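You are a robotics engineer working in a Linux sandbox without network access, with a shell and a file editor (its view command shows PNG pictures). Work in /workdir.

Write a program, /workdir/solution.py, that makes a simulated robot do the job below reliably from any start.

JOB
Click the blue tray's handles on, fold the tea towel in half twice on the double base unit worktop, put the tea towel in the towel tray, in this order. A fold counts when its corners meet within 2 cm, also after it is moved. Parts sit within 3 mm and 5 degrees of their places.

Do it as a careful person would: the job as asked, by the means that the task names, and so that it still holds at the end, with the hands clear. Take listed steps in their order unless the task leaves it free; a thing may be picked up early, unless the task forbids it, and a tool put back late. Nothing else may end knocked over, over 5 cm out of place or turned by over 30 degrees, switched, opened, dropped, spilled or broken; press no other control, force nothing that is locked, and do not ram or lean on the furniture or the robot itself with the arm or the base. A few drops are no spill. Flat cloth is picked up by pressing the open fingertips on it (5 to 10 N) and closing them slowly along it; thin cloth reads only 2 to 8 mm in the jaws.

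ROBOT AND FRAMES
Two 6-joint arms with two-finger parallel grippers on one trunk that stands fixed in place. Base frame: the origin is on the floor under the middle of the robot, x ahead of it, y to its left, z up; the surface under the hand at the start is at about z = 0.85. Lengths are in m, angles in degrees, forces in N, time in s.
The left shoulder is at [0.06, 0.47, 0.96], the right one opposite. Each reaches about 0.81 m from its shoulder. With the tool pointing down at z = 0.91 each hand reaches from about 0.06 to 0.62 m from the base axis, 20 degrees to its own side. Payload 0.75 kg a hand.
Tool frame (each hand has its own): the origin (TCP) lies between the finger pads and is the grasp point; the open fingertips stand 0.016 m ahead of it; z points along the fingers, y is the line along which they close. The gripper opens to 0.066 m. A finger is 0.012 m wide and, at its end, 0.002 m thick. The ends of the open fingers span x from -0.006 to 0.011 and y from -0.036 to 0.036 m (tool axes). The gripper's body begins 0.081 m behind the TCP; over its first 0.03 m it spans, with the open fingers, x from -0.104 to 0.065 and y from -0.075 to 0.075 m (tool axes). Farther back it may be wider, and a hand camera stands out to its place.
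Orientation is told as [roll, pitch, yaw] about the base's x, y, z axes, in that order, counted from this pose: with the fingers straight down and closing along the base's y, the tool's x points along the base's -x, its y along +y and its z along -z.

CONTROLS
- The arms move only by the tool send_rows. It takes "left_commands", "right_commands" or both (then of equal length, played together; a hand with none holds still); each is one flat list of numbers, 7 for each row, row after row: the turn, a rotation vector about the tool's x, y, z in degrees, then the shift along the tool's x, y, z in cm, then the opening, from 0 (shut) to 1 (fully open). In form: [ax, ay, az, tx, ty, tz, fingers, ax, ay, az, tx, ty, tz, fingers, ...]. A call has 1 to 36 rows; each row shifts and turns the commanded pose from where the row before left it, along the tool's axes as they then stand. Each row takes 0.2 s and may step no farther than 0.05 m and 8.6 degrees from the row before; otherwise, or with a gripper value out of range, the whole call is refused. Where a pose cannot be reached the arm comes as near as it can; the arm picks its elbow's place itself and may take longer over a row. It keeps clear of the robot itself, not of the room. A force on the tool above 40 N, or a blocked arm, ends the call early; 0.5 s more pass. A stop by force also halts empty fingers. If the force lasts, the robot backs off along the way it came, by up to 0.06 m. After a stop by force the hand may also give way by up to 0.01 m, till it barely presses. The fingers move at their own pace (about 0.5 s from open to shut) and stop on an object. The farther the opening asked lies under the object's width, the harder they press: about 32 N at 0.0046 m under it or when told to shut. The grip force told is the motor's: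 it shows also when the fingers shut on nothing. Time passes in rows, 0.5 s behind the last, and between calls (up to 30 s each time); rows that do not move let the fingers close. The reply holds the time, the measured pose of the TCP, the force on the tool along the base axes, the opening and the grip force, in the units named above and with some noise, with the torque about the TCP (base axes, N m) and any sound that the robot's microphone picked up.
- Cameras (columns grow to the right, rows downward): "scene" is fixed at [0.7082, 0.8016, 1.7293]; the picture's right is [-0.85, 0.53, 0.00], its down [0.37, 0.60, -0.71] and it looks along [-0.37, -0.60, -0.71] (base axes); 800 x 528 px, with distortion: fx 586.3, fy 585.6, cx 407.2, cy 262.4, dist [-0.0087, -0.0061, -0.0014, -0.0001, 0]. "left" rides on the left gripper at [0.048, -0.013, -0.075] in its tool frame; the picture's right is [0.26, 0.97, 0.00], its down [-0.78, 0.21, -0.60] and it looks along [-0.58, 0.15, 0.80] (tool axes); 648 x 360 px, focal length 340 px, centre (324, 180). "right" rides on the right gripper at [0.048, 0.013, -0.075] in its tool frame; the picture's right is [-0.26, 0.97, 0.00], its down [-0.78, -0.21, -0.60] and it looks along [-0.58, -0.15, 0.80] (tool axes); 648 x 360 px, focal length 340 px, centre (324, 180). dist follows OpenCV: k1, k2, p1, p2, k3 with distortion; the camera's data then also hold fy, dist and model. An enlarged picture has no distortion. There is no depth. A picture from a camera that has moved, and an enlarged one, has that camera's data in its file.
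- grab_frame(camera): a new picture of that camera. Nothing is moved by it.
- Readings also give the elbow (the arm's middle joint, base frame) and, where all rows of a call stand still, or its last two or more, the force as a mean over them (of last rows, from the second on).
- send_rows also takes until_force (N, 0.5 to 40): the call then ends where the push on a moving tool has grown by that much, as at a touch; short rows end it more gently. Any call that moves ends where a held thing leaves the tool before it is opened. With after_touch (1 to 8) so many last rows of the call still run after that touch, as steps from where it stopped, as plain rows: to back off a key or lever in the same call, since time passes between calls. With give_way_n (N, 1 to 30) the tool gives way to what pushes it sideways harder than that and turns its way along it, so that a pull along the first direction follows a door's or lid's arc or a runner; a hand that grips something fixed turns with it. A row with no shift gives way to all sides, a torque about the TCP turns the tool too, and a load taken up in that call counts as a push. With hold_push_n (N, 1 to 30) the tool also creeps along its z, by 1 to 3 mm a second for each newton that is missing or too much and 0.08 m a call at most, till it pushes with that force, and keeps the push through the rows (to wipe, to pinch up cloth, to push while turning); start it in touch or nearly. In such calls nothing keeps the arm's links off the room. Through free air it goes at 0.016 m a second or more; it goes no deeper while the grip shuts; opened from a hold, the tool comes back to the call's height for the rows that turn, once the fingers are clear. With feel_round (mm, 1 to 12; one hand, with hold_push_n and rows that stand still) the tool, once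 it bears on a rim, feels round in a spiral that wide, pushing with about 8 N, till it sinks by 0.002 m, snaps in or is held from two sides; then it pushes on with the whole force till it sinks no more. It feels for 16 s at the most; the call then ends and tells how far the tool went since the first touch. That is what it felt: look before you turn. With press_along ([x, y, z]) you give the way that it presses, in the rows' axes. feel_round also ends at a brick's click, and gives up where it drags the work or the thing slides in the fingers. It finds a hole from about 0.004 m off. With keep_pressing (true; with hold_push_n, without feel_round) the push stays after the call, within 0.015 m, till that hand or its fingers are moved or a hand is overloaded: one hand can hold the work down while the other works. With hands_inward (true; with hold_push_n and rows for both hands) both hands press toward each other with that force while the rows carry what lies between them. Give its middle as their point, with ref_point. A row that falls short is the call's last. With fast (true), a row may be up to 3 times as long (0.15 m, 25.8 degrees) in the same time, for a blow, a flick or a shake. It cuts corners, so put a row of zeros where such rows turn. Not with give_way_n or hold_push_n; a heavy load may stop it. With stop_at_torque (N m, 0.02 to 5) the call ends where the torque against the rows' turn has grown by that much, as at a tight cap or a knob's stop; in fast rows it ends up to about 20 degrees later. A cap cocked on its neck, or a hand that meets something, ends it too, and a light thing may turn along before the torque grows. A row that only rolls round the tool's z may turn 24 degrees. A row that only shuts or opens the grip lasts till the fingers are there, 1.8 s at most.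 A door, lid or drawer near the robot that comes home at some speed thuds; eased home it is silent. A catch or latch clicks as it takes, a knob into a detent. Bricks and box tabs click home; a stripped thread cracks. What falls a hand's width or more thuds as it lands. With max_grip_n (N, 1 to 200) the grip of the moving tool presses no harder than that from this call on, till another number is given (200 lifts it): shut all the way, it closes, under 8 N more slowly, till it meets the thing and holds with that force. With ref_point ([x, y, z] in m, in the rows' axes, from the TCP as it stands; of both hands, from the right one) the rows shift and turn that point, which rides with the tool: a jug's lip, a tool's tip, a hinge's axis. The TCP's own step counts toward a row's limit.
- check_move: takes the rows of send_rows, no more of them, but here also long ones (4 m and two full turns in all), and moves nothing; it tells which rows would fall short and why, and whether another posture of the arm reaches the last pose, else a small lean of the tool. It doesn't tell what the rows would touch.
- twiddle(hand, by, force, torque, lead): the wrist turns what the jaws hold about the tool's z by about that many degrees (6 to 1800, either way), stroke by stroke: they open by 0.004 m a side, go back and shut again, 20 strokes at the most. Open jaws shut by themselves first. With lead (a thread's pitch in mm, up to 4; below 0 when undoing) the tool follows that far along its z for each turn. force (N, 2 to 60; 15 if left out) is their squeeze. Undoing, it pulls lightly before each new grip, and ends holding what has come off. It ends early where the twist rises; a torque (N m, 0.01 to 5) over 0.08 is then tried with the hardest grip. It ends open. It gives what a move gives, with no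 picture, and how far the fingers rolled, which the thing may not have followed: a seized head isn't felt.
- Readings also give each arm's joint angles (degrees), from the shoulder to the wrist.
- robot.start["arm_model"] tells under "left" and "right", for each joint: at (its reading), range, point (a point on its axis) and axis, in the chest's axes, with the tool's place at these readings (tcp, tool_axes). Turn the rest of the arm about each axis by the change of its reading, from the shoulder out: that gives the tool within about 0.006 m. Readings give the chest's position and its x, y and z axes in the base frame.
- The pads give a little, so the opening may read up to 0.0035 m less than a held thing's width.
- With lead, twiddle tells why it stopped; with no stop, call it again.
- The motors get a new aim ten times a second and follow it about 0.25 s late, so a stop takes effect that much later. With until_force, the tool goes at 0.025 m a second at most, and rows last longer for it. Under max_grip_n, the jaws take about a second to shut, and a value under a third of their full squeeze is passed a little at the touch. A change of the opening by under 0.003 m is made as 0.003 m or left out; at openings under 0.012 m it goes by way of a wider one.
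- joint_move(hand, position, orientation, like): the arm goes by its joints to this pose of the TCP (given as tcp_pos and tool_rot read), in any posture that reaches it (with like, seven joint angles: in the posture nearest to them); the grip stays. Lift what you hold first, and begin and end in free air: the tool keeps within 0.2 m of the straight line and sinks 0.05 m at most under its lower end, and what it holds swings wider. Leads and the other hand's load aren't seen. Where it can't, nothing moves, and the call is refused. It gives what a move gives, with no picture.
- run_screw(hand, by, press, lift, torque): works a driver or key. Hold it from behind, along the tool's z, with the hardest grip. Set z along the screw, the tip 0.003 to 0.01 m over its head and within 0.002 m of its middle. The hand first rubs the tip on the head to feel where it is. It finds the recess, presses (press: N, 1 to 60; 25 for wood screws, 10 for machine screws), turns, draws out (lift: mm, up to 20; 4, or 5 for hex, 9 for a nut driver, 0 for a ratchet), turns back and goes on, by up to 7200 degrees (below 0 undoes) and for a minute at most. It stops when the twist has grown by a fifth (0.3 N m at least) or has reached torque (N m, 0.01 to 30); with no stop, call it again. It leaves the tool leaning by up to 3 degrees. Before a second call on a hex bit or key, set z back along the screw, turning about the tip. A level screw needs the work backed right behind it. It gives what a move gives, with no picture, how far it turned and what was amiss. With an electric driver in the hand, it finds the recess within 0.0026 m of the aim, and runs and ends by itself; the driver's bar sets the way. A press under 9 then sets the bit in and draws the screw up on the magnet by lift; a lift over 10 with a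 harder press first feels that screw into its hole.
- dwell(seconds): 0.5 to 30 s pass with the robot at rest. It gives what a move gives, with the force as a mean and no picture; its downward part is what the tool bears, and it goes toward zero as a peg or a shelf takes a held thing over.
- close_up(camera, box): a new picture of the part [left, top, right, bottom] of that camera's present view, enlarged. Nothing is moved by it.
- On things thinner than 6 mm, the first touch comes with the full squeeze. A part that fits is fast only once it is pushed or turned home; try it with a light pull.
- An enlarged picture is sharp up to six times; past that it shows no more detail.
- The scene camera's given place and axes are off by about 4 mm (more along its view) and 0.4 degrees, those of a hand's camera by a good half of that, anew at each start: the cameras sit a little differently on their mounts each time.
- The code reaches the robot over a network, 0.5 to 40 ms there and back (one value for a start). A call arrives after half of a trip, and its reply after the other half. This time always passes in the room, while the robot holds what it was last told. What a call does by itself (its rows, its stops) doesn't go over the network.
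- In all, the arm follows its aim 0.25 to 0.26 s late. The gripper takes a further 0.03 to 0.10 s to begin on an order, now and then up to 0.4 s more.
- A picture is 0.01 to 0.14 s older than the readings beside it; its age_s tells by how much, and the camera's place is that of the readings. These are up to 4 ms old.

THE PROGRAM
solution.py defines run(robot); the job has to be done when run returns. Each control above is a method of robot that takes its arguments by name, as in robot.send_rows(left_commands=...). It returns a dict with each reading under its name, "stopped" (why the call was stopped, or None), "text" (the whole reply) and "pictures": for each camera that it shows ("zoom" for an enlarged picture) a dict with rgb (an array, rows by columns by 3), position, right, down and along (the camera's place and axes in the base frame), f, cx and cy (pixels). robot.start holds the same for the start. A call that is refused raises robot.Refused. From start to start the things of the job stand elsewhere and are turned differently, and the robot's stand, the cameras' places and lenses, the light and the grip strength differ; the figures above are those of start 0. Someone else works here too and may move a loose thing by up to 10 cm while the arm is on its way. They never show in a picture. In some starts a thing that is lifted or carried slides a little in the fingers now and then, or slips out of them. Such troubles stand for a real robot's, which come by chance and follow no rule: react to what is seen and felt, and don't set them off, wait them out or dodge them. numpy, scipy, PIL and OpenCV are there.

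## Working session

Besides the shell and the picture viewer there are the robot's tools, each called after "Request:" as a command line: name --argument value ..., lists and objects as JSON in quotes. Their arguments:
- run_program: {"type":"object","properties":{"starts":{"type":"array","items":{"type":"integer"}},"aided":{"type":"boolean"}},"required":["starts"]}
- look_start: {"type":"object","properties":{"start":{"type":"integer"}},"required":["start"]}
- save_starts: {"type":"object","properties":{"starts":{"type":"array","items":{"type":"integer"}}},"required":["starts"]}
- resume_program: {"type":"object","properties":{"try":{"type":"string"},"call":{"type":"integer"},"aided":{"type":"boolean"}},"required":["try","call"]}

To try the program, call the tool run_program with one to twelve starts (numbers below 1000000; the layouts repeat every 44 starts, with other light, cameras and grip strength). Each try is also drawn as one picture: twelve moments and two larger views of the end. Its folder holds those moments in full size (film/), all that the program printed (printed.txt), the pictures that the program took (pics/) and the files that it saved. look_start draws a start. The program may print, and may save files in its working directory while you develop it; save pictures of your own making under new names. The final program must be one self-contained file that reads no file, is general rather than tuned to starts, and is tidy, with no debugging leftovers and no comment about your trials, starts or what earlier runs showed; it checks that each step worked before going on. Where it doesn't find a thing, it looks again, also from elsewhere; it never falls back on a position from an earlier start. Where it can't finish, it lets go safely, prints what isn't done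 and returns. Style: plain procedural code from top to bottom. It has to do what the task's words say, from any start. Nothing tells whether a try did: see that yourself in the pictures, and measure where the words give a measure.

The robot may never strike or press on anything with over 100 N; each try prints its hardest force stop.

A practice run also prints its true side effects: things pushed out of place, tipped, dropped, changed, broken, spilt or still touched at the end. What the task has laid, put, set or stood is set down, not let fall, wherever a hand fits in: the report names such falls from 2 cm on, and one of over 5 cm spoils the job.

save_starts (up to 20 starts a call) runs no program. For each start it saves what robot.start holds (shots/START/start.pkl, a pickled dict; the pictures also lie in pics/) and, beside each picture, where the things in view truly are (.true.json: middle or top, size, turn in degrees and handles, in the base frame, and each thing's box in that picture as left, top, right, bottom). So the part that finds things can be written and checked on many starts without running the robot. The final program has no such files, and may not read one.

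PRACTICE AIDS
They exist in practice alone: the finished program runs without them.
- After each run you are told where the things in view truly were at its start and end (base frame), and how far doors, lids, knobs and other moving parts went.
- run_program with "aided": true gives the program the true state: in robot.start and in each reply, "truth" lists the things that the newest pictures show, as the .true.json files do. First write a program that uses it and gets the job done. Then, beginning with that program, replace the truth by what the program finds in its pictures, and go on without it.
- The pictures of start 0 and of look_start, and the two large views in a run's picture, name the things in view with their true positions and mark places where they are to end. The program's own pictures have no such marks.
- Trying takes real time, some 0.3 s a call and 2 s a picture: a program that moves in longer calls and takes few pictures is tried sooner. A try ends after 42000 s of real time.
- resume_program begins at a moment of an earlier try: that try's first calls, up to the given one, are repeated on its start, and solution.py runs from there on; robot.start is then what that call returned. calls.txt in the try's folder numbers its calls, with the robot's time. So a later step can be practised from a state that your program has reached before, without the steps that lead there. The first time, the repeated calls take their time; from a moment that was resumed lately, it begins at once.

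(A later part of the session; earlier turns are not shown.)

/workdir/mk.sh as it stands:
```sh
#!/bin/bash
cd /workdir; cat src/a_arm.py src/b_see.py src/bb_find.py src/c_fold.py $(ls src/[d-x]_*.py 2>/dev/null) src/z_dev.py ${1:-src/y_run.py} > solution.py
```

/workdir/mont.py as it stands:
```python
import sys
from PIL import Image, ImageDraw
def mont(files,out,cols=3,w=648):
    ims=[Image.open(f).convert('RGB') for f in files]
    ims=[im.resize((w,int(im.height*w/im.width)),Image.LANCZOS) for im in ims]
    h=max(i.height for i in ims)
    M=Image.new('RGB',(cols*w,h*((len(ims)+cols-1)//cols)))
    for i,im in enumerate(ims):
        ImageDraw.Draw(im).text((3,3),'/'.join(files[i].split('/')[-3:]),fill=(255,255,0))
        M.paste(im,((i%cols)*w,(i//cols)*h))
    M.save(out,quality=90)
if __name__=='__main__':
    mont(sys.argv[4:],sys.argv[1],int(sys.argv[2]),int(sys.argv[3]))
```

```bash
cd /workdir && sed -n 280,335p src/c_fold.py; cat t_h.py
```

```text
    move(robot, shifted(HANDS, -0.022 * X), step=0.008)
    before = locate(view, towel, np.zeros(2), far_part, 0.002, 0.5)[0]
    TAG[0] = 'drawn1'  #DEV
    drawn_back, share = locate(scene_view(robot, towel[0], 0.28), (before[0] - 0.012 * X, before[1]), np.zeros(2), far_part, 0.005, 1)
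    towel = within(drawn_back, relative(before, towel))
    grips = {hand: spot_of(within(drawn_back, relative(before, ends[hand])), tip(hand)) - [0.003, 0] for hand in HANDS}
    c = true_corners()  #DEV
    for i, hand in enumerate(HANDS): log('TAB1', hand, round(share, 2), 'plain', mm(own[hand] - plain[hand]), 'taut', mm(own[hand] - grips[hand]), 'true (tool)', mm((c[i] - tip(hand)) @ pose(hand)[1]), 'drawn', mm(on(drawn_back, far[hand]) - on(before, far[hand]))[:2], mm(c[3 - i] - c0[3 - i])[:2])  #DEV
    top = within(towel, FIRST_CREASE)
    yaw = heading(-top[1] @ towel[1].T @ X)
    goals = {hand: on(top, grips[hand]) - P['flop'] * X for hand in HANDS}
    carry_over(robot, {hand: tip(hand) for hand in HANDS}, goals, FIRST_TILT, yaw)
    c1 = look_truth(robot, 'hover1')  #DEV
    lows = {}
    for hand in HANDS:
        TAG[0] = 'land1'  #DEV
        hidden = spot_of(towel, tip(hand))[0] + 0.002
        low, share = locate(hand_view(robot, hand), towel, far[hand], lambda spots: around(far[hand], 0.2)(spots) & (spots[:, 0] > hidden), 0.005, 2, 0.001)
        log('LOOK land1', hand, round(share, 2), 'moved', mm(on(low, far[hand]) - on(towel, far[hand])), 'vs truth', mm(on(low, far[hand]) - c1[3 - HANDS.index(hand)]), 'w %.4f' % width(hand))  #DEV
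        lows[hand] = on(low if share > 0.7 else towel, far[hand])
        goals[hand] = goals[hand] + lows[hand] - on(towel, far[hand])
    lay_down(robot, goals, FIRST_TILT, yaw, 0.002)
    park(robot)
    c2 = look_truth(robot, 'fold1')  #DEV
    for i, hand in enumerate(HANDS):  #DEV
        log('RES1', hand, 'miss', mm(c2[i] - c2[3 - i]), 'aimed', mm(on(top, own[hand]) - on(towel, far[hand]))[:2], 'tip-low', mm(DEV['rel'][hand] - DEV['down'][3 - i]), 'tab', mm(DEV['down'][i] - DEV['rel'][hand]), 'hand', mm(DEV['rel'][hand] - goals[hand])[:2], 'low moved', mm(c1[3 - i] - c[3 - i])[:2], mm(DEV['down'][3 - i] - c1[3 - i])[:2], mm(c2[3 - i] - DEV['down'][3 - i])[:2])  #DEV
    return (top[0] + PLY * UP, top[1]), lows


def strip_goal(top, edge, y):
    """The upper layer, turned so that the strip points away from the robot with its right end over the worktop's edge."""
    axes = turn(UP, P['across'] - heading(top[1][:, :2] @ (CREASE_END - NEAR_RIGHT))) @ top[1]
    return np.array([edge - P['over2'], y - 0.075, top[0][2]]) - axes[:, :2] @ NEAR_RIGHT, axes


CREASE_END = cloth(1, 0.48)


def left_end(spots):
    return around(NEAR_LEFT, 0.11)(spots) & near_half(spots)


def fold_again(robot, top, under, edge, view):
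    inward = {'right': NEAR_RIGHT + [0.012, 0], 'left': CREASE_END - [0.027, 0]}

    def takes(layers):
        return {hand: np.array([edge, on(layers[hand], inward[hand])[1], TOP]) for hand in HANDS}

    face_edge(robot, takes({hand: top for hand in HANDS}), SECOND_TILT)
    TAG[0] = 'take2'; c = true_corners()  #DEV
    ends = {}
    for hand in HANDS:
        ends[hand], share = locate(hand_view(robot, hand), top, inward[hand], lambda spots: around(inward[hand], 0.12)(spots) & near_half(spots), 0.006, 3, 0.003)
        log('LOOK take2', hand, round(share, 2), 'vs scene', mm(on(ends[hand], inward[hand]) - on(top, inward[hand])), 'vs truth', mm(on(ends[hand], NEAR_RIGHT) - c[1]), 'under', mm(on(ends[hand], under['right']) - c[2]))  #DEV
    end, share = locate(view, top, NEAR_LEFT, left_end, 0.008, 5)
    log('   far end', round(share, 2), 'vs rigid', mm(on(end, NEAR_LEFT) - on(top, NEAR_LEFT)), 'vs truth', mm(on(end, NEAR_LEFT) - c[0]))  #DEV
import pickle,numpy as np,cv2,solution as S,mont
S.log=lambda *a:print(*a,end=' ')
fs=[]
for s in [0,4,58,132,179,241]:
    d=pickle.load(open(f'runs/018_start{s}/kept.pkl','rb'));K=d[1] if isinstance(d,tuple) else d;k=K[5]
    p=dict(k['pic'],rgb=cv2.imread(f'runs/018_start{s}/k005.png')[...,::-1].copy());view=p,S.eye(p)
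    tr,sh=S.fit_tray(view,S.spot_tray(view,np.array([0.42,-0.3,0]),0.38));print(s,round(sh,2),S.mm(tr[0]),round(S.heading(tr[1][:,0]),1),end=' ');h=S.loose_handle(view,tr);print(h and S.mm(h[0]),[(t['centre'],t['yaw']) for t in k['truth'] if t['name'] in('towel tray','tray handle')])
```

```bash
cd /workdir && ./mk.sh && python3 t_h.py; python3 mont.py v/a.jpg 2 800 runs/018_start4/k005.png runs/018_start241/k005.png
```

```text
0 0.92 [391, -274, 850] 92.8    handle 0.67 [382, -309, 854] [([0.385, -0.274, 0.876], -87.0), ([0.372, -0.219, 0.877], -91.0), ([0.377, -0.309, 0.877], -83.0)]
4 0.99 [377, -276, 850] 88.9    handle 0.02    handle 0.02    handle 0.02 None [([0.375, -0.277, 0.876], -91.0), ([0.366, -0.222, 0.877], -95.0), ([0.364, -0.312, 0.877], -87.0)]
58 0.88 [428, -206, 850] 92.3    handle 0.97 [436, -177, 854] [([0.42, -0.204, 0.876], 93.0), ([0.432, -0.259, 0.877], 89.0), ([0.428, -0.169, 0.877], 97.0)]
132 0.86 [387, -283, 850] 92.6    handle 0.96 [375, -228, 854] [([0.385, -0.274, 0.876], -87.0), ([0.372, -0.22, 0.877], -91.0), ([0.377, -0.309, 0.877], -83.0)]
179 0.92 [409, -258, 850] 88.9    handle 0.88 [398, -293, 854] [([0.404, -0.266, 0.876], -91.0), ([0.395, -0.211, 0.877], -95.0), ([0.393, -0.301, 0.877], -87.0)]
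241 0.17 [397, -245, 850] 21.9    handle 0.97 [368, -303, 854] [([0.382, -0.345, 0.876], -93.0), ([0.375, -0.289, 0.877], -97.0), ([0.37, -0.379, 0.877], -89.0)]
```

View /workdir/v/a.jpg

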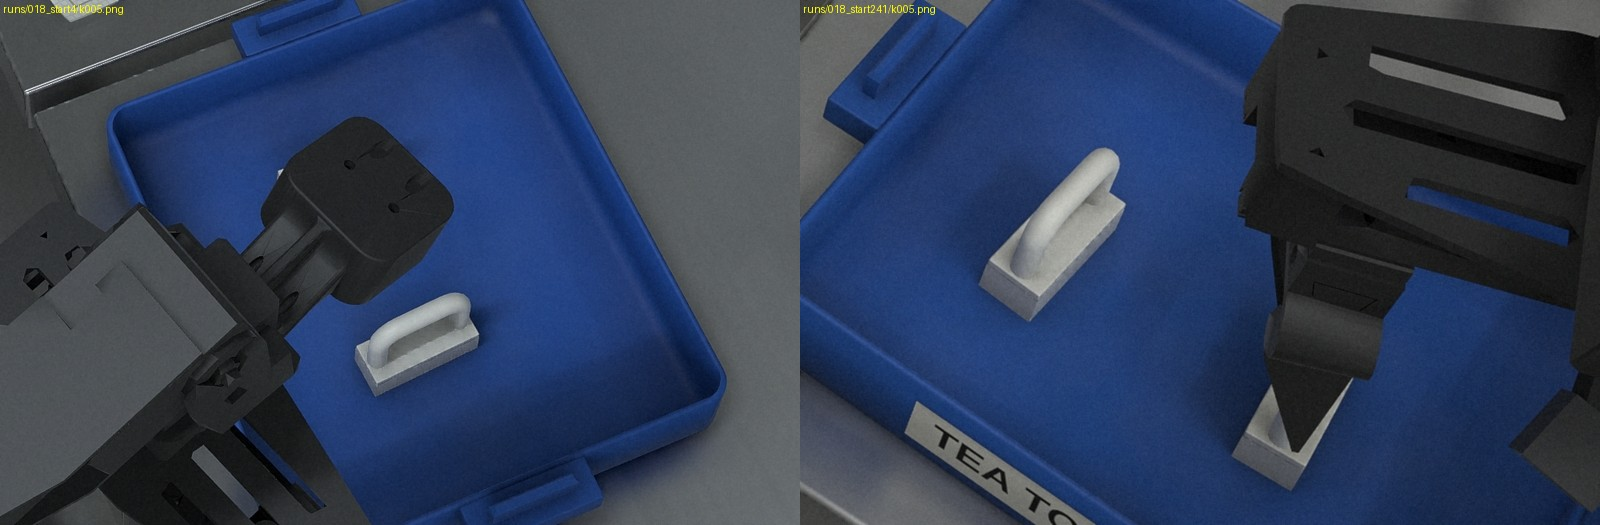

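Request:
run_program --starts '[0,51,102,135,205,239,290,341,14,63,123,172]' --aided true

```text
start 0: the program ran to its end; ended at 271 s after 193 calls; force stops 0; side effects: none; picture: runs/022_start0/film.png
truly, at the start (base frame, m): towel tray middle [0.385, -0.274, 0.876], turned -87.0 degrees; tray handle middle [0.372, -0.219, 0.877], turned -91.0 degrees; tray handle middle [0.377, -0.309, 0.877], turned -83.0 degrees; tea towel middle [0.467, 0.098, 0.851], its own corners [[0.305, 0.292, 0.855], [0.31, -0.071, 0.854], [0.611, -0.084, 0.852], [0.606, 0.28, 0.851]], 100% lying open; double base unit worktop top [0.598, 0.235, 0.85], turned -90.0 degrees; cloth tray top [0.385, -0.274, 0.854], turned -87.0 degrees; kettle switch middle [0.6, -0.319, 0.888], turned to 0.0 degrees (shut 0.0, open 14.0); mug middle [0.59, -0.49, 0.897], turned -120.0 degrees; kettle lid middle [0.709, -0.303, 1.065], turned to -0.0 degrees (shut 0.0, open 82.0); electric kettle middle [0.699, -0.33, 0.964], turned -110.0 degrees; kettle base middle [0.71, -0.3, 0.861], turned -110.0 degrees; tumbler middle [0.62, -0.65, 0.896], turned -90.0 degrees
truly, at the end (base frame, m): towel tray middle [0.379, -0.275, 0.876], turned -88.0 degrees; tray handle middle [0.374, -0.147, 0.913], turned -88.0 degrees; tray handle middle [0.384, -0.402, 0.913], turned -88.0 degrees; tea towel middle [0.36, -0.279, 0.866], its own corners [[0.452, -0.35, 0.855], [0.452, -0.335, 0.86], [0.445, -0.344, 0.87], [0.426, -0.315, 0.855]], 24% lying open; double base unit worktop top [0.598, 0.235, 0.85], turned -90.0 degrees; cloth tray top [0.379, -0.275, 0.854], turned -88.0 degrees; steel mixing bowl middle [0.43, 0.44, 0.912], turned -90.0 degrees; mug middle [0.59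, -0.49, 0.897], turned -120.0 degrees
truly, parts that move: kettle switch turns from 0 (shut) to 14 (open) degrees: 0 at the start, 0 to 0 on the way, 0 at the end; kettle lid turns from 0 (shut) to 82 (open) degrees: -0 at the start, -0 to -0 on the way, -0 at the end; food waste caddy lid turns from 0 (shut) to 108 (open) degrees: -0 at the start, -0 to -0 on the way, -0 at the end; right double base unit door turns from 0 (shut) to 108 (open) degrees: 0 at the start, 0 to 0 on the way, 0 at the end; food waste caddy handle turns from -94 (shut) to 94 (open) degrees: -94 at the start, -94 to -94 on the way, -94 at the end; left double base unit door turns from 0 (shut) to 108 (open) degrees: 0 at the start, 0 to 0 on the way, 0 at the end; top drawer slides from 0 (shut) to 565 (open) mm: 0 at the start, 0 to 0 on the way, 0 at the end

start 51: the program ran to its end; ended at 252 s after 187 calls; force stops 0; side effects: cloth handle0 on the floor; tea towel on the floor; picture: runs/022_start51/film.png
truly, at the start (base frame, m): towel tray middle [0.45, -0.37, 0.876], turned -90.0 degrees; tray handle middle [0.44, -0.315, 0.877], turned -94.0 degrees; tray handle middle [0.44, -0.405, 0.877], turned -86.0 degrees; tea towel middle [0.487, 0.007, 0.851], its own corners [[0.314, 0.191, 0.855], [0.341, -0.171, 0.854], [0.641, -0.166, 0.852], [0.615, 0.197, 0.851]], 100% lying open; double base unit worktop top [0.648, 0.135, 0.85], turned -90.0 degrees; cloth tray top [0.45, -0.37, 0.854], turned -90.0 degrees; steel mixing bowl middle [0.48, 0.34, 0.912], turned -90.0 degrees
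truly, at the end (base frame, m): towel tray middle [0.44, -0.37, 0.876], turned -89.0 degrees; tray handle middle [0.441, -0.498, 0.913], turned -89.0 degrees; double base unit worktop top [0.648, 0.135, 0.85], turned -90.0 degrees; cloth tray top [0.44, -0.37, 0.854], turned -89.0 degrees; steel mixing bowl middle [0.48, 0.34, 0.912], turned -90.0 degrees
truly, parts that move: kettle switch turns from 0 (shut) to 14 (open) degrees: 0 at the start, 0 to 0 on the way, 0 at the end; food waste caddy lid turns from 0 (shut) to 108 (open) degrees: -0 at the start, -0 to -0 on the way, -0 at the end; right double base unit door turns from 0 (shut) to 108 (open) degrees: 0 at the start, 0 to 0 on the way, 0 at the end; kettle lid turns from 0 (shut) to 82 (open) degrees: -0 at the start, -0 to -0 on the way, -0 at the end; food waste caddy handle turns from -94 (shut) to 94 (open) degrees: -94 at the start, -94 to -94 on the way, -94 at the end; left double base unit door turns from 0 (shut) to 108 (open) degrees: 0 at the start, 0 to 0 on the way, 0 at the end

start 102: the program ran to its end; ended at 253 s after 186 calls; force stops 0; side effects: none; picture: runs/022_start102/film.png
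truly, at the start (base frame, m): towel tray middle [0.42, -0.204, 0.876], turned 93.0 degrees; tray handle middle [0.432, -0.259, 0.877], turned 89.0 degrees; tray handle middle [0.428, -0.169, 0.877], turned 97.0 degrees; tea towel middle [0.45, 0.138, 0.851], its own corners [[0.278, 0.323, 0.855], [0.303, -0.04, 0.854], [0.603, -0.036, 0.852], [0.579, 0.327, 0.851]], 100% lying open; double base unit worktop top [0.598, 0.285, 0.85], turned -90.0 degrees; cloth tray top [0.42, -0.204, 0.854], turned 93.0 degrees; kettle switch middle [0.6, -0.269, 0.888], turned to 0.0 degrees (shut 0.0, open 14.0); mug middle [0.59, -0.44, 0.897], turned -120.0 degrees; kettle lid middle [0.709, -0.254, 1.065], turned to -0.0 degrees (shut 0.0, open 82.0); electric kettle middle [0.699, -0.28, 0.964], turned -110.0 degrees; kettle base middle [0.71, -0.25, 0.861], turned -110.0 degrees; tumbler middle [0.62, -0.6, 0.896], turned -90.0 degrees
truly, at the end (base frame, m): towel tray middle [0.414, -0.206, 0.876], turned 93.0 degrees; tray handle middle [0.42, -0.334, 0.913], turned 93.0 degrees; tray handle middle [0.408, -0.078, 0.913], turned 92.0 degrees; tea towel middle [0.411, -0.209, 0.866], its own corners [[0.506, -0.285, 0.855], [0.496, -0.263, 0.863], [0.488, -0.27, 0.871], [0.479, -0.255, 0.855]], 22% lying open; double base unit worktop top [0.598, 0.285, 0.85], turned -90.0 degrees; cloth tray top [0.414, -0.206, 0.854], turned 93.0 degrees; steel mixing bowl middle [0.43, 0.49, 0.912], turned -90.0 degrees; mug middle [0.59, -0.44, 0.897], turned -120.0 degrees
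truly, parts that move: kettle switch turns from 0 (shut) to 14 (open) degrees: 0 at the start, 0 to 0 on the way, 0 at the end; kettle lid turns from 0 (shut) to 82 (open) degrees: -0 at the start, -0 to -0 on the way, -0 at the end; food waste caddy lid turns from 0 (shut) to 108 (open) degrees: -0 at the start, -0 to -0 on the way, -0 at the end; food waste caddy handle turns from -94 (shut) to 94 (open) degrees: -94 at the start, -94 to -94 on the way, -94 at the end; right double base unit door turns from 0 (shut) to 108 (open) degrees: 0 at the start, 0 to 0 on the way, 0 at the end; left double base unit door turns from 0 (shut) to 108 (open) degrees: 0 at the start, 0 to 0 on the way, 0 at the end; top drawer slides from 0 (shut) to 565 (open) mm: 0 at the start, 0 to 0 on the way, 0 at the end

start 135: the program ran to its end; ended at 269 s after 192 calls; force stops 0; side effects: none; picture: runs/022_start135/film.png
truly, at the start (base frame, m): towel tray middle [0.404, -0.266, 0.876], turned -91.0 degrees; tray handle middle [0.395, -0.211, 0.877], turned -95.0 degrees; tray handle middle [0.393, -0.301, 0.877], turned -87.0 degrees; tea towel middle [0.469, 0.101, 0.851], its own corners [[0.287, 0.276, 0.855], [0.333, -0.085, 0.854], [0.632, -0.064, 0.852], [0.587, 0.297, 0.851]], 100% lying open; double base unit worktop top [0.598, 0.235, 0.85], turned -90.0 degrees; cloth tray top [0.404, -0.266, 0.854], turned -91.0 degrees; kettle switch middle [0.6, -0.319, 0.888], turned to 0.0 degrees (shut 0.0, open 14.0); mug middle [0.59, -0.49, 0.897], turned -120.0 degrees; kettle lid middle [0.709, -0.304, 1.065], turned to -0.0 degrees (shut 0.0, open 82.0); electric kettle middle [0.699, -0.33, 0.964], turned -110.0 degrees; kettle base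 middle [0.71, -0.3, 0.861], turned -110.0 degrees; top drawer middle [0.528, -0.425, 0.726], slid to 0.0 (shut 0.0, open 0.565); tumbler middle [0.62, -0.65, 0.896], turned -90.0 degrees
truly, at the end (base frame, m): towel tray middle [0.405, -0.267, 0.876], turned -91.0 degrees; tray handle middle [0.407, -0.139, 0.913], turned -91.0 degrees; tray handle middle [0.403, -0.395, 0.913], turned -91.0 degrees; tea towel middle [0.379, -0.263, 0.864], its own corners [[0.445, -0.351, 0.856], [0.448, -0.334, 0.86], [0.474, -0.33, 0.87], [0.432, -0.34, 0.855]], 24% lying open; double base unit worktop top [0.598, 0.235, 0.85], turned -90.0 degrees; cloth tray top [0.405, -0.267, 0.854], turned -91.0 degrees; steel mixing bowl middle [0.43, 0.44, 0.912], turned -90.0 degrees; mug middle [0.59, -0.49, 0.897], turned -120.0 degrees
truly, parts that move: kettle switch turns from 0 (shut) to 14 (open) degrees: 0 at the start, 0 to 0 on the way, 0 at the end; kettle lid turns from 0 (shut) to 82 (open) degrees: -0 at the start, -0 to -0 on the way, -0 at the end; top drawer slides from 0 (shut) to 565 (open) mm: 0 at the start, 0 to 0 on the way, 0 at the end; food waste caddy lid turns from 0 (shut) to 108 (open) degrees: -0 at the start, -0 to -0 on the way, -0 at the end; right double base unit door turns from 0 (shut) to 108 (open) degrees: 0 at the start, 0 to 0 on the way, 0 at the end; food waste caddy handle turns from -94 (shut) to 94 (open) degrees: -94 at the start, -94 to -94 on the way, -94 at the end; second drawer slides from 0 (shut) to 565 (open) mm: 0 at the start, 0 to 0 on the way, 0 at the end; third drawer slides from 0 (shut) to 565 (open) mm: 0 at the start, 0 to 0 on the way, 0 at the end

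start 205: the program ran to its end; ended at 248 s after 185 calls; force stops 0; side effects: none; picture: runs/022_start205/film.png
truly, at the start (base frame, m): towel tray middle [0.378, -0.387, 0.876], turned -92.0 degrees; tray handle middle [0.37, -0.332, 0.877], turned -96.0 degrees; tray handle middle [0.367, -0.422, 0.877], turned -88.0 degrees; tea towel middle [0.443, 0.002, 0.851], its own corners [[0.273, 0.189, 0.855], [0.294, -0.174, 0.854], [0.595, -0.173, 0.852], [0.574, 0.19, 0.851]], 100% lying open; double base unit worktop top [0.598, 0.135, 0.85], turned -90.0 degrees; cloth tray top [0.378, -0.387, 0.854], turned -92.0 degrees; steel mixing bowl middle [0.43, 0.34, 0.912], turned -90.0 degrees; food waste caddy lid middle [0.729, 0.33, 1.045], turned to -0.0 degrees (shut 0.0, open 108.0); food waste caddy middle [0.73, 0.33, 0.944], turned -90.0 degrees; kettle switch middle [0.6, -0.419, 0.888], turned to 0.0 degrees (shut 0.0, open 14.0); kettle lid middle [0.709, -0.403, 1.065], turned to -0.0 degrees (shut 0.0, open 82.0); mug middle [0.59, -0.59, 0.897], turned -120.0 degrees; electric kettle middle [0.699, -0.43, 0.964], turned -110.0 degrees
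truly, at the end (base frame, m): towel tray middle [0.359, -0.388, 0.876], turned -92.0 degrees; tray handle middle [0.364, -0.26, 0.913], turned -93.0 degrees; tray handle middle [0.353, -0.516, 0.913], turned -92.0 degrees; tea towel middle [0.337, -0.378, 0.869], its own corners [[0.394, -0.469, 0.855], [0.408, -0.443, 0.861], [0.403, -0.456, 0.861], [0.383, -0.425, 0.855]], 21% lying open; double base unit worktop top [0.598, 0.135, 0.85], turned -90.0 degrees; steel mixing bowl middle [0.43, 0.34, 0.912], turned -90.0 degrees; mug middle [0.59, -0.59, 0.897], turned -120.0 degrees; kettle switch middle [0.6, -0.419, 0.888], turned to 0.0 degrees (shut 0.0, open 14.0)
truly, parts that move: food waste caddy lid turns from 0 (shut) to 108 (open) degrees: -0 at the start, -0 to -0 on the way, -0 at the end; kettle switch turns from 0 (shut) to 14 (open) degrees: 0 at the start, 0 to 0 on the way, 0 at the end; kettle lid turns from 0 (shut) to 82 (open) degrees: -0 at the start, -0 to -0 on the way, -0 at the end; right double base unit door turns from 0 (shut) to 108 (open) degrees: 0 at the start, 0 to 0 on the way, 0 at the end; food waste caddy handle turns from -94 (shut) to 94 (open) degrees: -94 at the start, -94 to -94 on the way, -94 at the end; left double base unit door turns from 0 (shut) to 108 (open) degrees: 0 at the start, 0 to 0 on the way, 0 at the end

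start 239: the program ran to its end; ended at 277 s after 197 calls; force stops 0; side effects: none; picture: runs/022_start239/film.png
truly, at the start (base frame, m): towel tray middle [0.451, -0.293, 0.876], turned -89.0 degrees; tray handle middle [0.44, -0.238, 0.877], turned -93.0 degrees; tray handle middle [0.442, -0.328, 0.877], turned -85.0 degrees; tea towel middle [0.523, 0.084, 0.851], its own corners [[0.352, 0.269, 0.855], [0.376, -0.093, 0.854], [0.676, -0.09, 0.852], [0.653, 0.273, 0.851]], 100% lying open; double base unit worktop top [0.648, 0.235, 0.85], turned -90.0 degrees; cloth tray top [0.451, -0.293, 0.854], turned -89.0 degrees
truly, at the end (base frame, m): towel tray middle [0.446, -0.298, 0.876], turned -89.0 degrees; tray handle middle [0.443, -0.17, 0.913], turned -89.0 degrees; tray handle middle [0.449, -0.426, 0.913], turned -89.0 degrees; tea towel middle [0.417, -0.288, 0.862], its own corners [[0.494, -0.375, 0.856], [0.499, -0.36, 0.86], [0.489, -0.362, 0.873], [0.474, -0.356, 0.855]], 25% lying open; double base unit worktop top [0.648, 0.235, 0.85], turned -90.0 degrees; cloth tray top [0.446, -0.298, 0.854], turned -89.0 degrees; steel mixing bowl middle [0.48, 0.44, 0.912], turned -90.0 degrees
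truly, parts that move: kettle switch turns from 0 (shut) to 14 (open) degrees: 0 at the start, 0 to 0 on the way, 0 at the end; food waste caddy lid turns from 0 (shut) to 108 (open) degrees: -0 at the start, -0 to -0 on the way, -0 at the end; right double base unit door turns from 0 (shut) to 108 (open) degrees: 0 at the start, 0 to 0 on the way, 0 at the end; kettle lid turns from 0 (shut) to 82 (open) degrees: -0 at the start, -0 to -0 on the way, -0 at the end; food waste caddy handle turns from -94 (shut) to 94 (open) degrees: -94 at the start, -94 to -94 on the way, -94 at the end; left double base unit door turns from 0 (shut) to 108 (open) degrees: 0 at the start, 0 to 0 on the way, 0 at the end; top drawer slides from 0 (shut) to 565 (open) mm: 0 at the start, 0 to 0 on the way, 0 at the end

start 290: the program ran to its end; ended at 228 s after 178 calls; force stops 0; side effects: none; picture: runs/022_start290/film.png
truly, at the start (base frame, m): towel tray middle [0.402, -0.327, 0.876], turned -88.0 degrees; tray handle middle [0.391, -0.272, 0.877], turned -92.0 degrees; tray handle middle [0.393, -0.362, 0.877], turned -84.0 degrees; tea towel middle [0.425, 0.027, 0.851], its own corners [[0.249, 0.208, 0.855], [0.281, -0.154, 0.854], [0.582, -0.143, 0.852], [0.55, 0.219, 0.851]], 100% lying open; double base unit worktop top [0.598, 0.185, 0.85], turned -90.0 degrees; cloth tray top [0.402, -0.327, 0.854], turned -88.0 degrees; steel mixing bowl middle [0.43, 0.39, 0.912], turned -90.0 degrees; food waste caddy lid middle [0.729, 0.38, 1.045], turned to -0.0 degrees (shut 0.0, open 108.0); food waste caddy middle [0.73, 0.38, 0.944], turned -90.0 degrees; food waste caddy handle middle [0.824, 0.38, 1.003], turned to -94.0 degrees (shut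 -94.0, open 94.0); kettle switch middle [0.6, -0.369, 0.888], turned to 0.0 degrees (shut 0.0, open 14.0)
truly, at the end (base frame, m): towel tray middle [0.398, -0.326, 0.876], turned -89.0 degrees; tray handle middle [0.395, -0.198, 0.913], turned -89.0 degrees; tray handle middle [0.4, -0.454, 0.913], turned -89.0 degrees; tea towel middle [0.384, -0.321, 0.861], its own corners [[0.467, -0.404, 0.855], [0.469, -0.387, 0.857], [0.477, -0.394, 0.861], [0.421, -0.362, 0.855]], 27% lying open; double base unit worktop top [0.598, 0.185, 0.85], turned -90.0 degrees; cloth tray top [0.398, -0.326, 0.854], turned -89.0 degrees; steel mixing bowl middle [0.43, 0.39, 0.912], turned -90.0 degrees; mug middle [0.59, -0.54, 0.897], turned -120.0 degrees
truly, parts that move: food waste caddy lid turns from 0 (shut) to 108 (open) degrees: -0 at the start, -0 to -0 on the way, -0 at the end; food waste caddy handle turns from -94 (shut) to 94 (open) degrees: -94 at the start, -94 to -94 on the way, -94 at the end; kettle switch turns from 0 (shut) to 14 (open) degrees: 0 at the start, 0 to 0 on the way, 0 at the end; kettle lid turns from 0 (shut) to 82 (open) degrees: -0 at the start, -0 to -0 on the way, -0 at the end; left double base unit door turns from 0 (shut) to 108 (open) degrees: 0 at the start, 0 to 0 on the way, 0 at the end; right double base unit door turns from 0 (shut) to 108 (open) degrees: 0 at the start, 0 to 0 on the way, 0 at the end

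start 341: the program ran to its end; ended at 258 s after 190 calls; force stops 0; side effects: none; picture: runs/022_start341/film.png
truly, at the start (base frame, m): towel tray middle [0.447, -0.378, 0.876], turned -93.0 degrees; tray handle middle [0.44, -0.322, 0.877], turned -97.0 degrees; tray handle middle [0.435, -0.412, 0.877], turned -89.0 degrees; tea towel middle [0.566, -0.008, 0.851], its own corners [[0.39, 0.173, 0.855], [0.422, -0.189, 0.854], [0.723, -0.178, 0.852], [0.691, 0.184, 0.851]], 100% lying open; double base unit worktop top [0.648, 0.135, 0.85], turned -90.0 degrees; cloth tray top [0.447, -0.378, 0.854], turned -93.0 degrees; steel mixing bowl middle [0.48, 0.34, 0.912], turned -90.0 degrees; kettle switch middle [0.65, -0.419, 0.888], turned to 0.0 degrees (shut 0.0, open 14.0); food waste caddy lid middle [0.779, 0.33, 1.045], turned to -0.0 degrees (shut 0.0, open 108.0); food waste caddy middle [0.78, 0.33, 0.944], turned -90.0 degrees; mug middle [0.64, -0.59, 0.897], turned -120.0 degrees
truly, at the end (base frame, m): towel tray middle [0.439, -0.381, 0.876], turned -93.0 degrees; tray handle middle [0.445, -0.253, 0.913], turned -93.0 degrees; tray handle middle [0.433, -0.509, 0.913], turned -93.0 degrees; tea towel middle [0.41, -0.377, 0.863], its own corners [[0.479, -0.467, 0.855], [0.491, -0.448, 0.857], [0.487, -0.451, 0.867], [0.452, -0.441, 0.855]], 24% lying open; double base unit worktop top [0.648, 0.135, 0.85], turned -90.0 degrees; cloth tray top [0.439, -0.381, 0.854], turned -93.0 degrees; steel mixing bowl middle [0.48, 0.34, 0.912], turned -90.0 degrees
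truly, parts that move: kettle switch turns from 0 (shut) to 14 (open) degrees: 0 at the start, 0 to 0 on the way, 0 at the end; food waste caddy lid turns from 0 (shut) to 108 (open) degrees: -0 at the start, -0 to -0 on the way, -0 at the end; kettle lid turns from 0 (shut) to 82 (open) degrees: -0 at the start, -0 to -0 on the way, -0 at the end; food waste caddy handle turns from -94 (shut) to 94 (open) degrees: -94 at the start, -94 to -94 on the way, -94 at the end; left double base unit door turns from 0 (shut) to 108 (open) degrees: 0 at the start, 0 to 0 on the way, 0 at the end; right double base unit door turns from 0 (shut) to 108 (open) degrees: 0 at the start, 0 to 0 on the way, 0 at the end

start 14: the program ran to its end; ended at 254 s after 187 calls; force stops 0; side effects: none; picture: runs/022_start14/film.png
truly, at the start (base frame, m): towel tray middle [0.42, -0.204, 0.876], turned 93.0 degrees; tray handle middle [0.432, -0.259, 0.877], turned 89.0 degrees; tray handle middle [0.428, -0.169, 0.877], turned 97.0 degrees; tea towel middle [0.45, 0.138, 0.851], its own corners [[0.278, 0.323, 0.855], [0.303, -0.04, 0.854], [0.603, -0.036, 0.852], [0.579, 0.327, 0.851]], 100% lying open; double base unit worktop top [0.598, 0.285, 0.85], turned -90.0 degrees; cloth tray top [0.42, -0.204, 0.854], turned 93.0 degrees; kettle switch middle [0.6, -0.269, 0.888], turned to 0.0 degrees (shut 0.0, open 14.0); kettle lid middle [0.709, -0.254, 1.065], turned to -0.0 degrees (shut 0.0, open 82.0)
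truly, at the end (base frame, m): towel tray middle [0.408, -0.207, 0.876], turned 93.0 degrees; tray handle middle [0.415, -0.335, 0.913], turned 93.0 degrees; tray handle middle [0.401, -0.079, 0.913], turned 92.0 degrees; tea towel middle [0.445, -0.184, 0.871], its own corners [[0.415, -0.05, 0.87], [0.514, -0.193, 0.854], [0.499, -0.21, 0.855], [0.428, -0.169, 0.855]], 28% lying open; double base unit worktop top [0.598, 0.285, 0.85], turned -90.0 degrees; cloth tray top [0.408, -0.207, 0.854], turned 93.0 degrees; steel mixing bowl middle [0.43, 0.49, 0.912], turned -90.0 degrees; mug middle [0.59, -0.44, 0.897], turned -120.0 degrees
truly, parts that move: kettle switch turns from 0 (shut) to 14 (open) degrees: 0 at the start, 0 to 0 on the way, 0 at the end; kettle lid turns from 0 (shut) to 82 (open) degrees: -0 at the start, -0 to -0 on the way, -0 at the end; right double base unit door turns from 0 (shut) to 108 (open) degrees: 0 at the start, 0 to 0 on the way, 0 at the end; food waste caddy lid turns from 0 (shut) to 108 (open) degrees: -0 at the start, -0 to -0 on the way, -0 at the end; food waste caddy handle turns from -94 (shut) to 94 (open) degrees: -94 at the start, -94 to -94 on the way, -94 at the end; left double base unit door turns from 0 (shut) to 108 (open) degrees: 0 at the start, 0 to 0 on the way, 0 at the end; top drawer slides from 0 (shut) to 565 (open) mm: 0 at the start, 0 to 0 on the way, 0 at the end

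start 63: the program ran to its end; ended at 259 s after 191 calls; force stops 0; side effects: none; picture: runs/022_start63/film.png
truly, at the start (base frame, m): towel tray middle [0.451, -0.293, 0.876], turned -89.0 degrees; tray handle middle [0.44, -0.238, 0.877], turned -93.0 degrees; tray handle middle [0.442, -0.328, 0.877], turned -85.0 degrees; tea towel middle [0.523, 0.084, 0.851], its own corners [[0.352, 0.269, 0.855], [0.376, -0.093, 0.854], [0.676, -0.09, 0.852], [0.653, 0.273, 0.851]], 100% lying open; double base unit worktop top [0.648, 0.235, 0.85], turned -90.0 degrees; cloth tray top [0.451, -0.293, 0.854], turned -89.0 degrees; kettle switch middle [0.65, -0.319, 0.888], turned to 0.0 degrees (shut 0.0, open 14.0)
truly, at the end (base frame, m): towel tray middle [0.445, -0.293, 0.876], turned -89.0 degrees; tray handle middle [0.442, -0.165, 0.913], turned -89.0 degrees; tray handle middle [0.448, -0.421, 0.913], turned -89.0 degrees; tea towel middle [0.42, -0.288, 0.862], its own corners [[0.504, -0.368, 0.857], [0.508, -0.351, 0.859], [0.501, -0.36, 0.87], [0.497, -0.358, 0.855]], 26% lying open; double base unit worktop top [0.648, 0.235, 0.85], turned -90.0 degrees; cloth tray top [0.445, -0.293, 0.854], turned -89.0 degrees; steel mixing bowl middle [0.48, 0.44, 0.912], turned -90.0 degrees
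truly, parts that move: kettle switch turns from 0 (shut) to 14 (open) degrees: 0 at the start, 0 to 0 on the way, 0 at the end; food waste caddy lid turns from 0 (shut) to 108 (open) degrees: -0 at the start, -0 to -0 on the way, -0 at the end; kettle lid turns from 0 (shut) to 82 (open) degrees: -0 at the start, -0 to -0 on the way, -0 at the end; food waste caddy handle turns from -94 (shut) to 94 (open) degrees: -94 at the start, -94 to -94 on the way, -94 at the end; right double base unit door turns from 0 (shut) to 108 (open) degrees: 0 at the start, 0 to 0 on the way, 0 at the end; left double base unit door turns from 0 (shut) to 108 (open) degrees: 0 at the start, 0 to 0 on the way, 0 at the end; top drawer slides from 0 (shut) to 565 (open) mm: 0 at the start, 0 to 0 on the way, 0 at the end

start 123: the program ran to its end; ended at 241 s after 178 calls; force stops 0; side effects: none; picture: runs/022_start123/film.png
truly, at the start (base frame, m): towel tray middle [0.434, -0.261, 0.876], turned 0.0 degrees; tray handle middle [0.379, -0.271, 0.877], turned -4.0 degrees; tray handle middle [0.469, -0.271, 0.877], turned 4.0 degrees; tea towel middle [0.475, 0.077, 0.851], its own corners [[0.302, 0.261, 0.855], [0.329, -0.102, 0.854], [0.629, -0.095, 0.852], [0.603, 0.267, 0.851]], 100% lying open; double base unit worktop top [0.598, 0.235, 0.85], turned -90.0 degrees; cloth tray top [0.434, -0.261, 0.854], turned 0.0 degrees; kettle switch middle [0.6, -0.319, 0.888], turned to 0.0 degrees (shut 0.0, open 14.0); kettle lid middle [0.709, -0.303, 1.065], turned to -0.0 degrees (shut 0.0, open 82.0); mug middle [0.59, -0.49, 0.897], turned -120.0 degrees; electric kettle middle [0.699, -0.33, 0.964], turned -110.0 degrees; kettle base middle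 [0.71, -0.3, 0.861], turned -110.0 degrees
truly, at the end (base frame, m): towel tray middle [0.435, -0.255, 0.876], turned 0.0 degrees; tray handle middle [0.307, -0.256, 0.913], turned 0.0 degrees; tray handle middle [0.563, -0.254, 0.913], turned 0.0 degrees; tea towel middle [0.43, -0.24, 0.861], its own corners [[0.352, -0.329, 0.855], [0.371, -0.328, 0.857], [0.354, -0.337, 0.863], [0.377, -0.297, 0.855]], 28% lying open; double base unit worktop top [0.598, 0.235, 0.85], turned -90.0 degrees; cloth tray top [0.435, -0.255, 0.854], turned 0.0 degrees; steel mixing bowl middle [0.43, 0.44, 0.912], turned -90.0 degrees; mug middle [0.59, -0.49, 0.897], turned -120.0 degrees
truly, parts that move: kettle switch turns from 0 (shut) to 14 (open) degrees: 0 at the start, 0 to 0 on the way, 0 at the end; kettle lid turns from 0 (shut) to 82 (open) degrees: -0 at the start, -0 to -0 on the way, -0 at the end; food waste caddy lid turns from 0 (shut) to 108 (open) degrees: -0 at the start, -0 to -0 on the way, -0 at the end; food waste caddy handle turns from -94 (shut) to 94 (open) degrees: -94 at the start, -94 to -94 on the way, -94 at the end; right double base unit door turns from 0 (shut) to 108 (open) degrees: 0 at the start, 0 to 0 on the way, 0 at the end; left double base unit door turns from 0 (shut) to 108 (open) degrees: 0 at the start, 0 to 0 on the way, 0 at the end; top drawer slides from 0 (shut) to 565 (open) mm: 0 at the start, 0 to 0 on the way, 0 at the end

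start 172: the program ran to its end; ended at 238 s after 183 calls; force stops 0; side effects: none; picture: runs/022_start172/film.png
truly, at the start (base frame, m): towel tray middle [0.429, -0.411, 0.876], turned -89.0 degrees; tray handle middle [0.418, -0.356, 0.877], turned -93.0 degrees; tray handle middle [0.42, -0.446, 0.877], turned -85.0 degrees; tea towel middle [0.526, 0.0, 0.851], its own corners [[0.362, 0.192, 0.855], [0.371, -0.171, 0.854], [0.672, -0.18, 0.852], [0.662, 0.183, 0.851]], 100% lying open; double base unit worktop top [0.648, 0.135, 0.85], turned -90.0 degrees; cloth tray top [0.429, -0.411, 0.854], turned -89.0 degrees; steel mixing bowl middle [0.48, 0.34, 0.912], turned -90.0 degrees; food waste caddy lid middle [0.779, 0.33, 1.045], turned to -0.0 degrees (shut 0.0, open 108.0); kettle switch middle [0.65, -0.419, 0.888], turned to 0.0 degrees (shut 0.0, open 14.0); food waste caddy middle [0.78, 0.33, 0.944], turned -90.0 degrees
truly, at the end (base frame, m): towel tray middle [0.429, -0.411, 0.876], turned -89.0 degrees; tray handle middle [0.425, -0.283, 0.913], turned -89.0 degrees; tray handle middle [0.432, -0.539, 0.913], turned -89.0 degrees; tea towel middle [0.4, -0.403, 0.863], its own corners [[0.47, -0.487, 0.855], [0.479, -0.473, 0.857], [0.484, -0.485, 0.859], [0.448, -0.478, 0.855]], 25% lying open; double base unit worktop top [0.648, 0.135, 0.85], turned -90.0 degrees; cloth tray top [0.429, -0.411, 0.854], turned -89.0 degrees; steel mixing bowl middle [0.48, 0.34, 0.912], turned -90.0 degrees
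truly, parts that move: food waste caddy lid turns from 0 (shut) to 108 (open) degrees: -0 at the start, -0 to -0 on the way, -0 at the end; kettle switch turns from 0 (shut) to 14 (open) degrees: 0 at the start, 0 to 0 on the way, 0 at the end; kettle lid turns from 0 (shut) to 82 (open) degrees: -0 at the start, -0 to -0 on the way, -0 at the end; right double base unit door turns from 0 (shut) to 108 (open) degrees: 0 at the start, 0 to 0 on the way, 0 at the end; food waste caddy handle turns from -94 (shut) to 94 (open) degrees: -94 at the start, -94 to -94 on the way, -94 at the end; left double base unit door turns from 0 (shut) to 108 (open) degrees: 0 at the start, 0 to 0 on the way, 0 at the end
```

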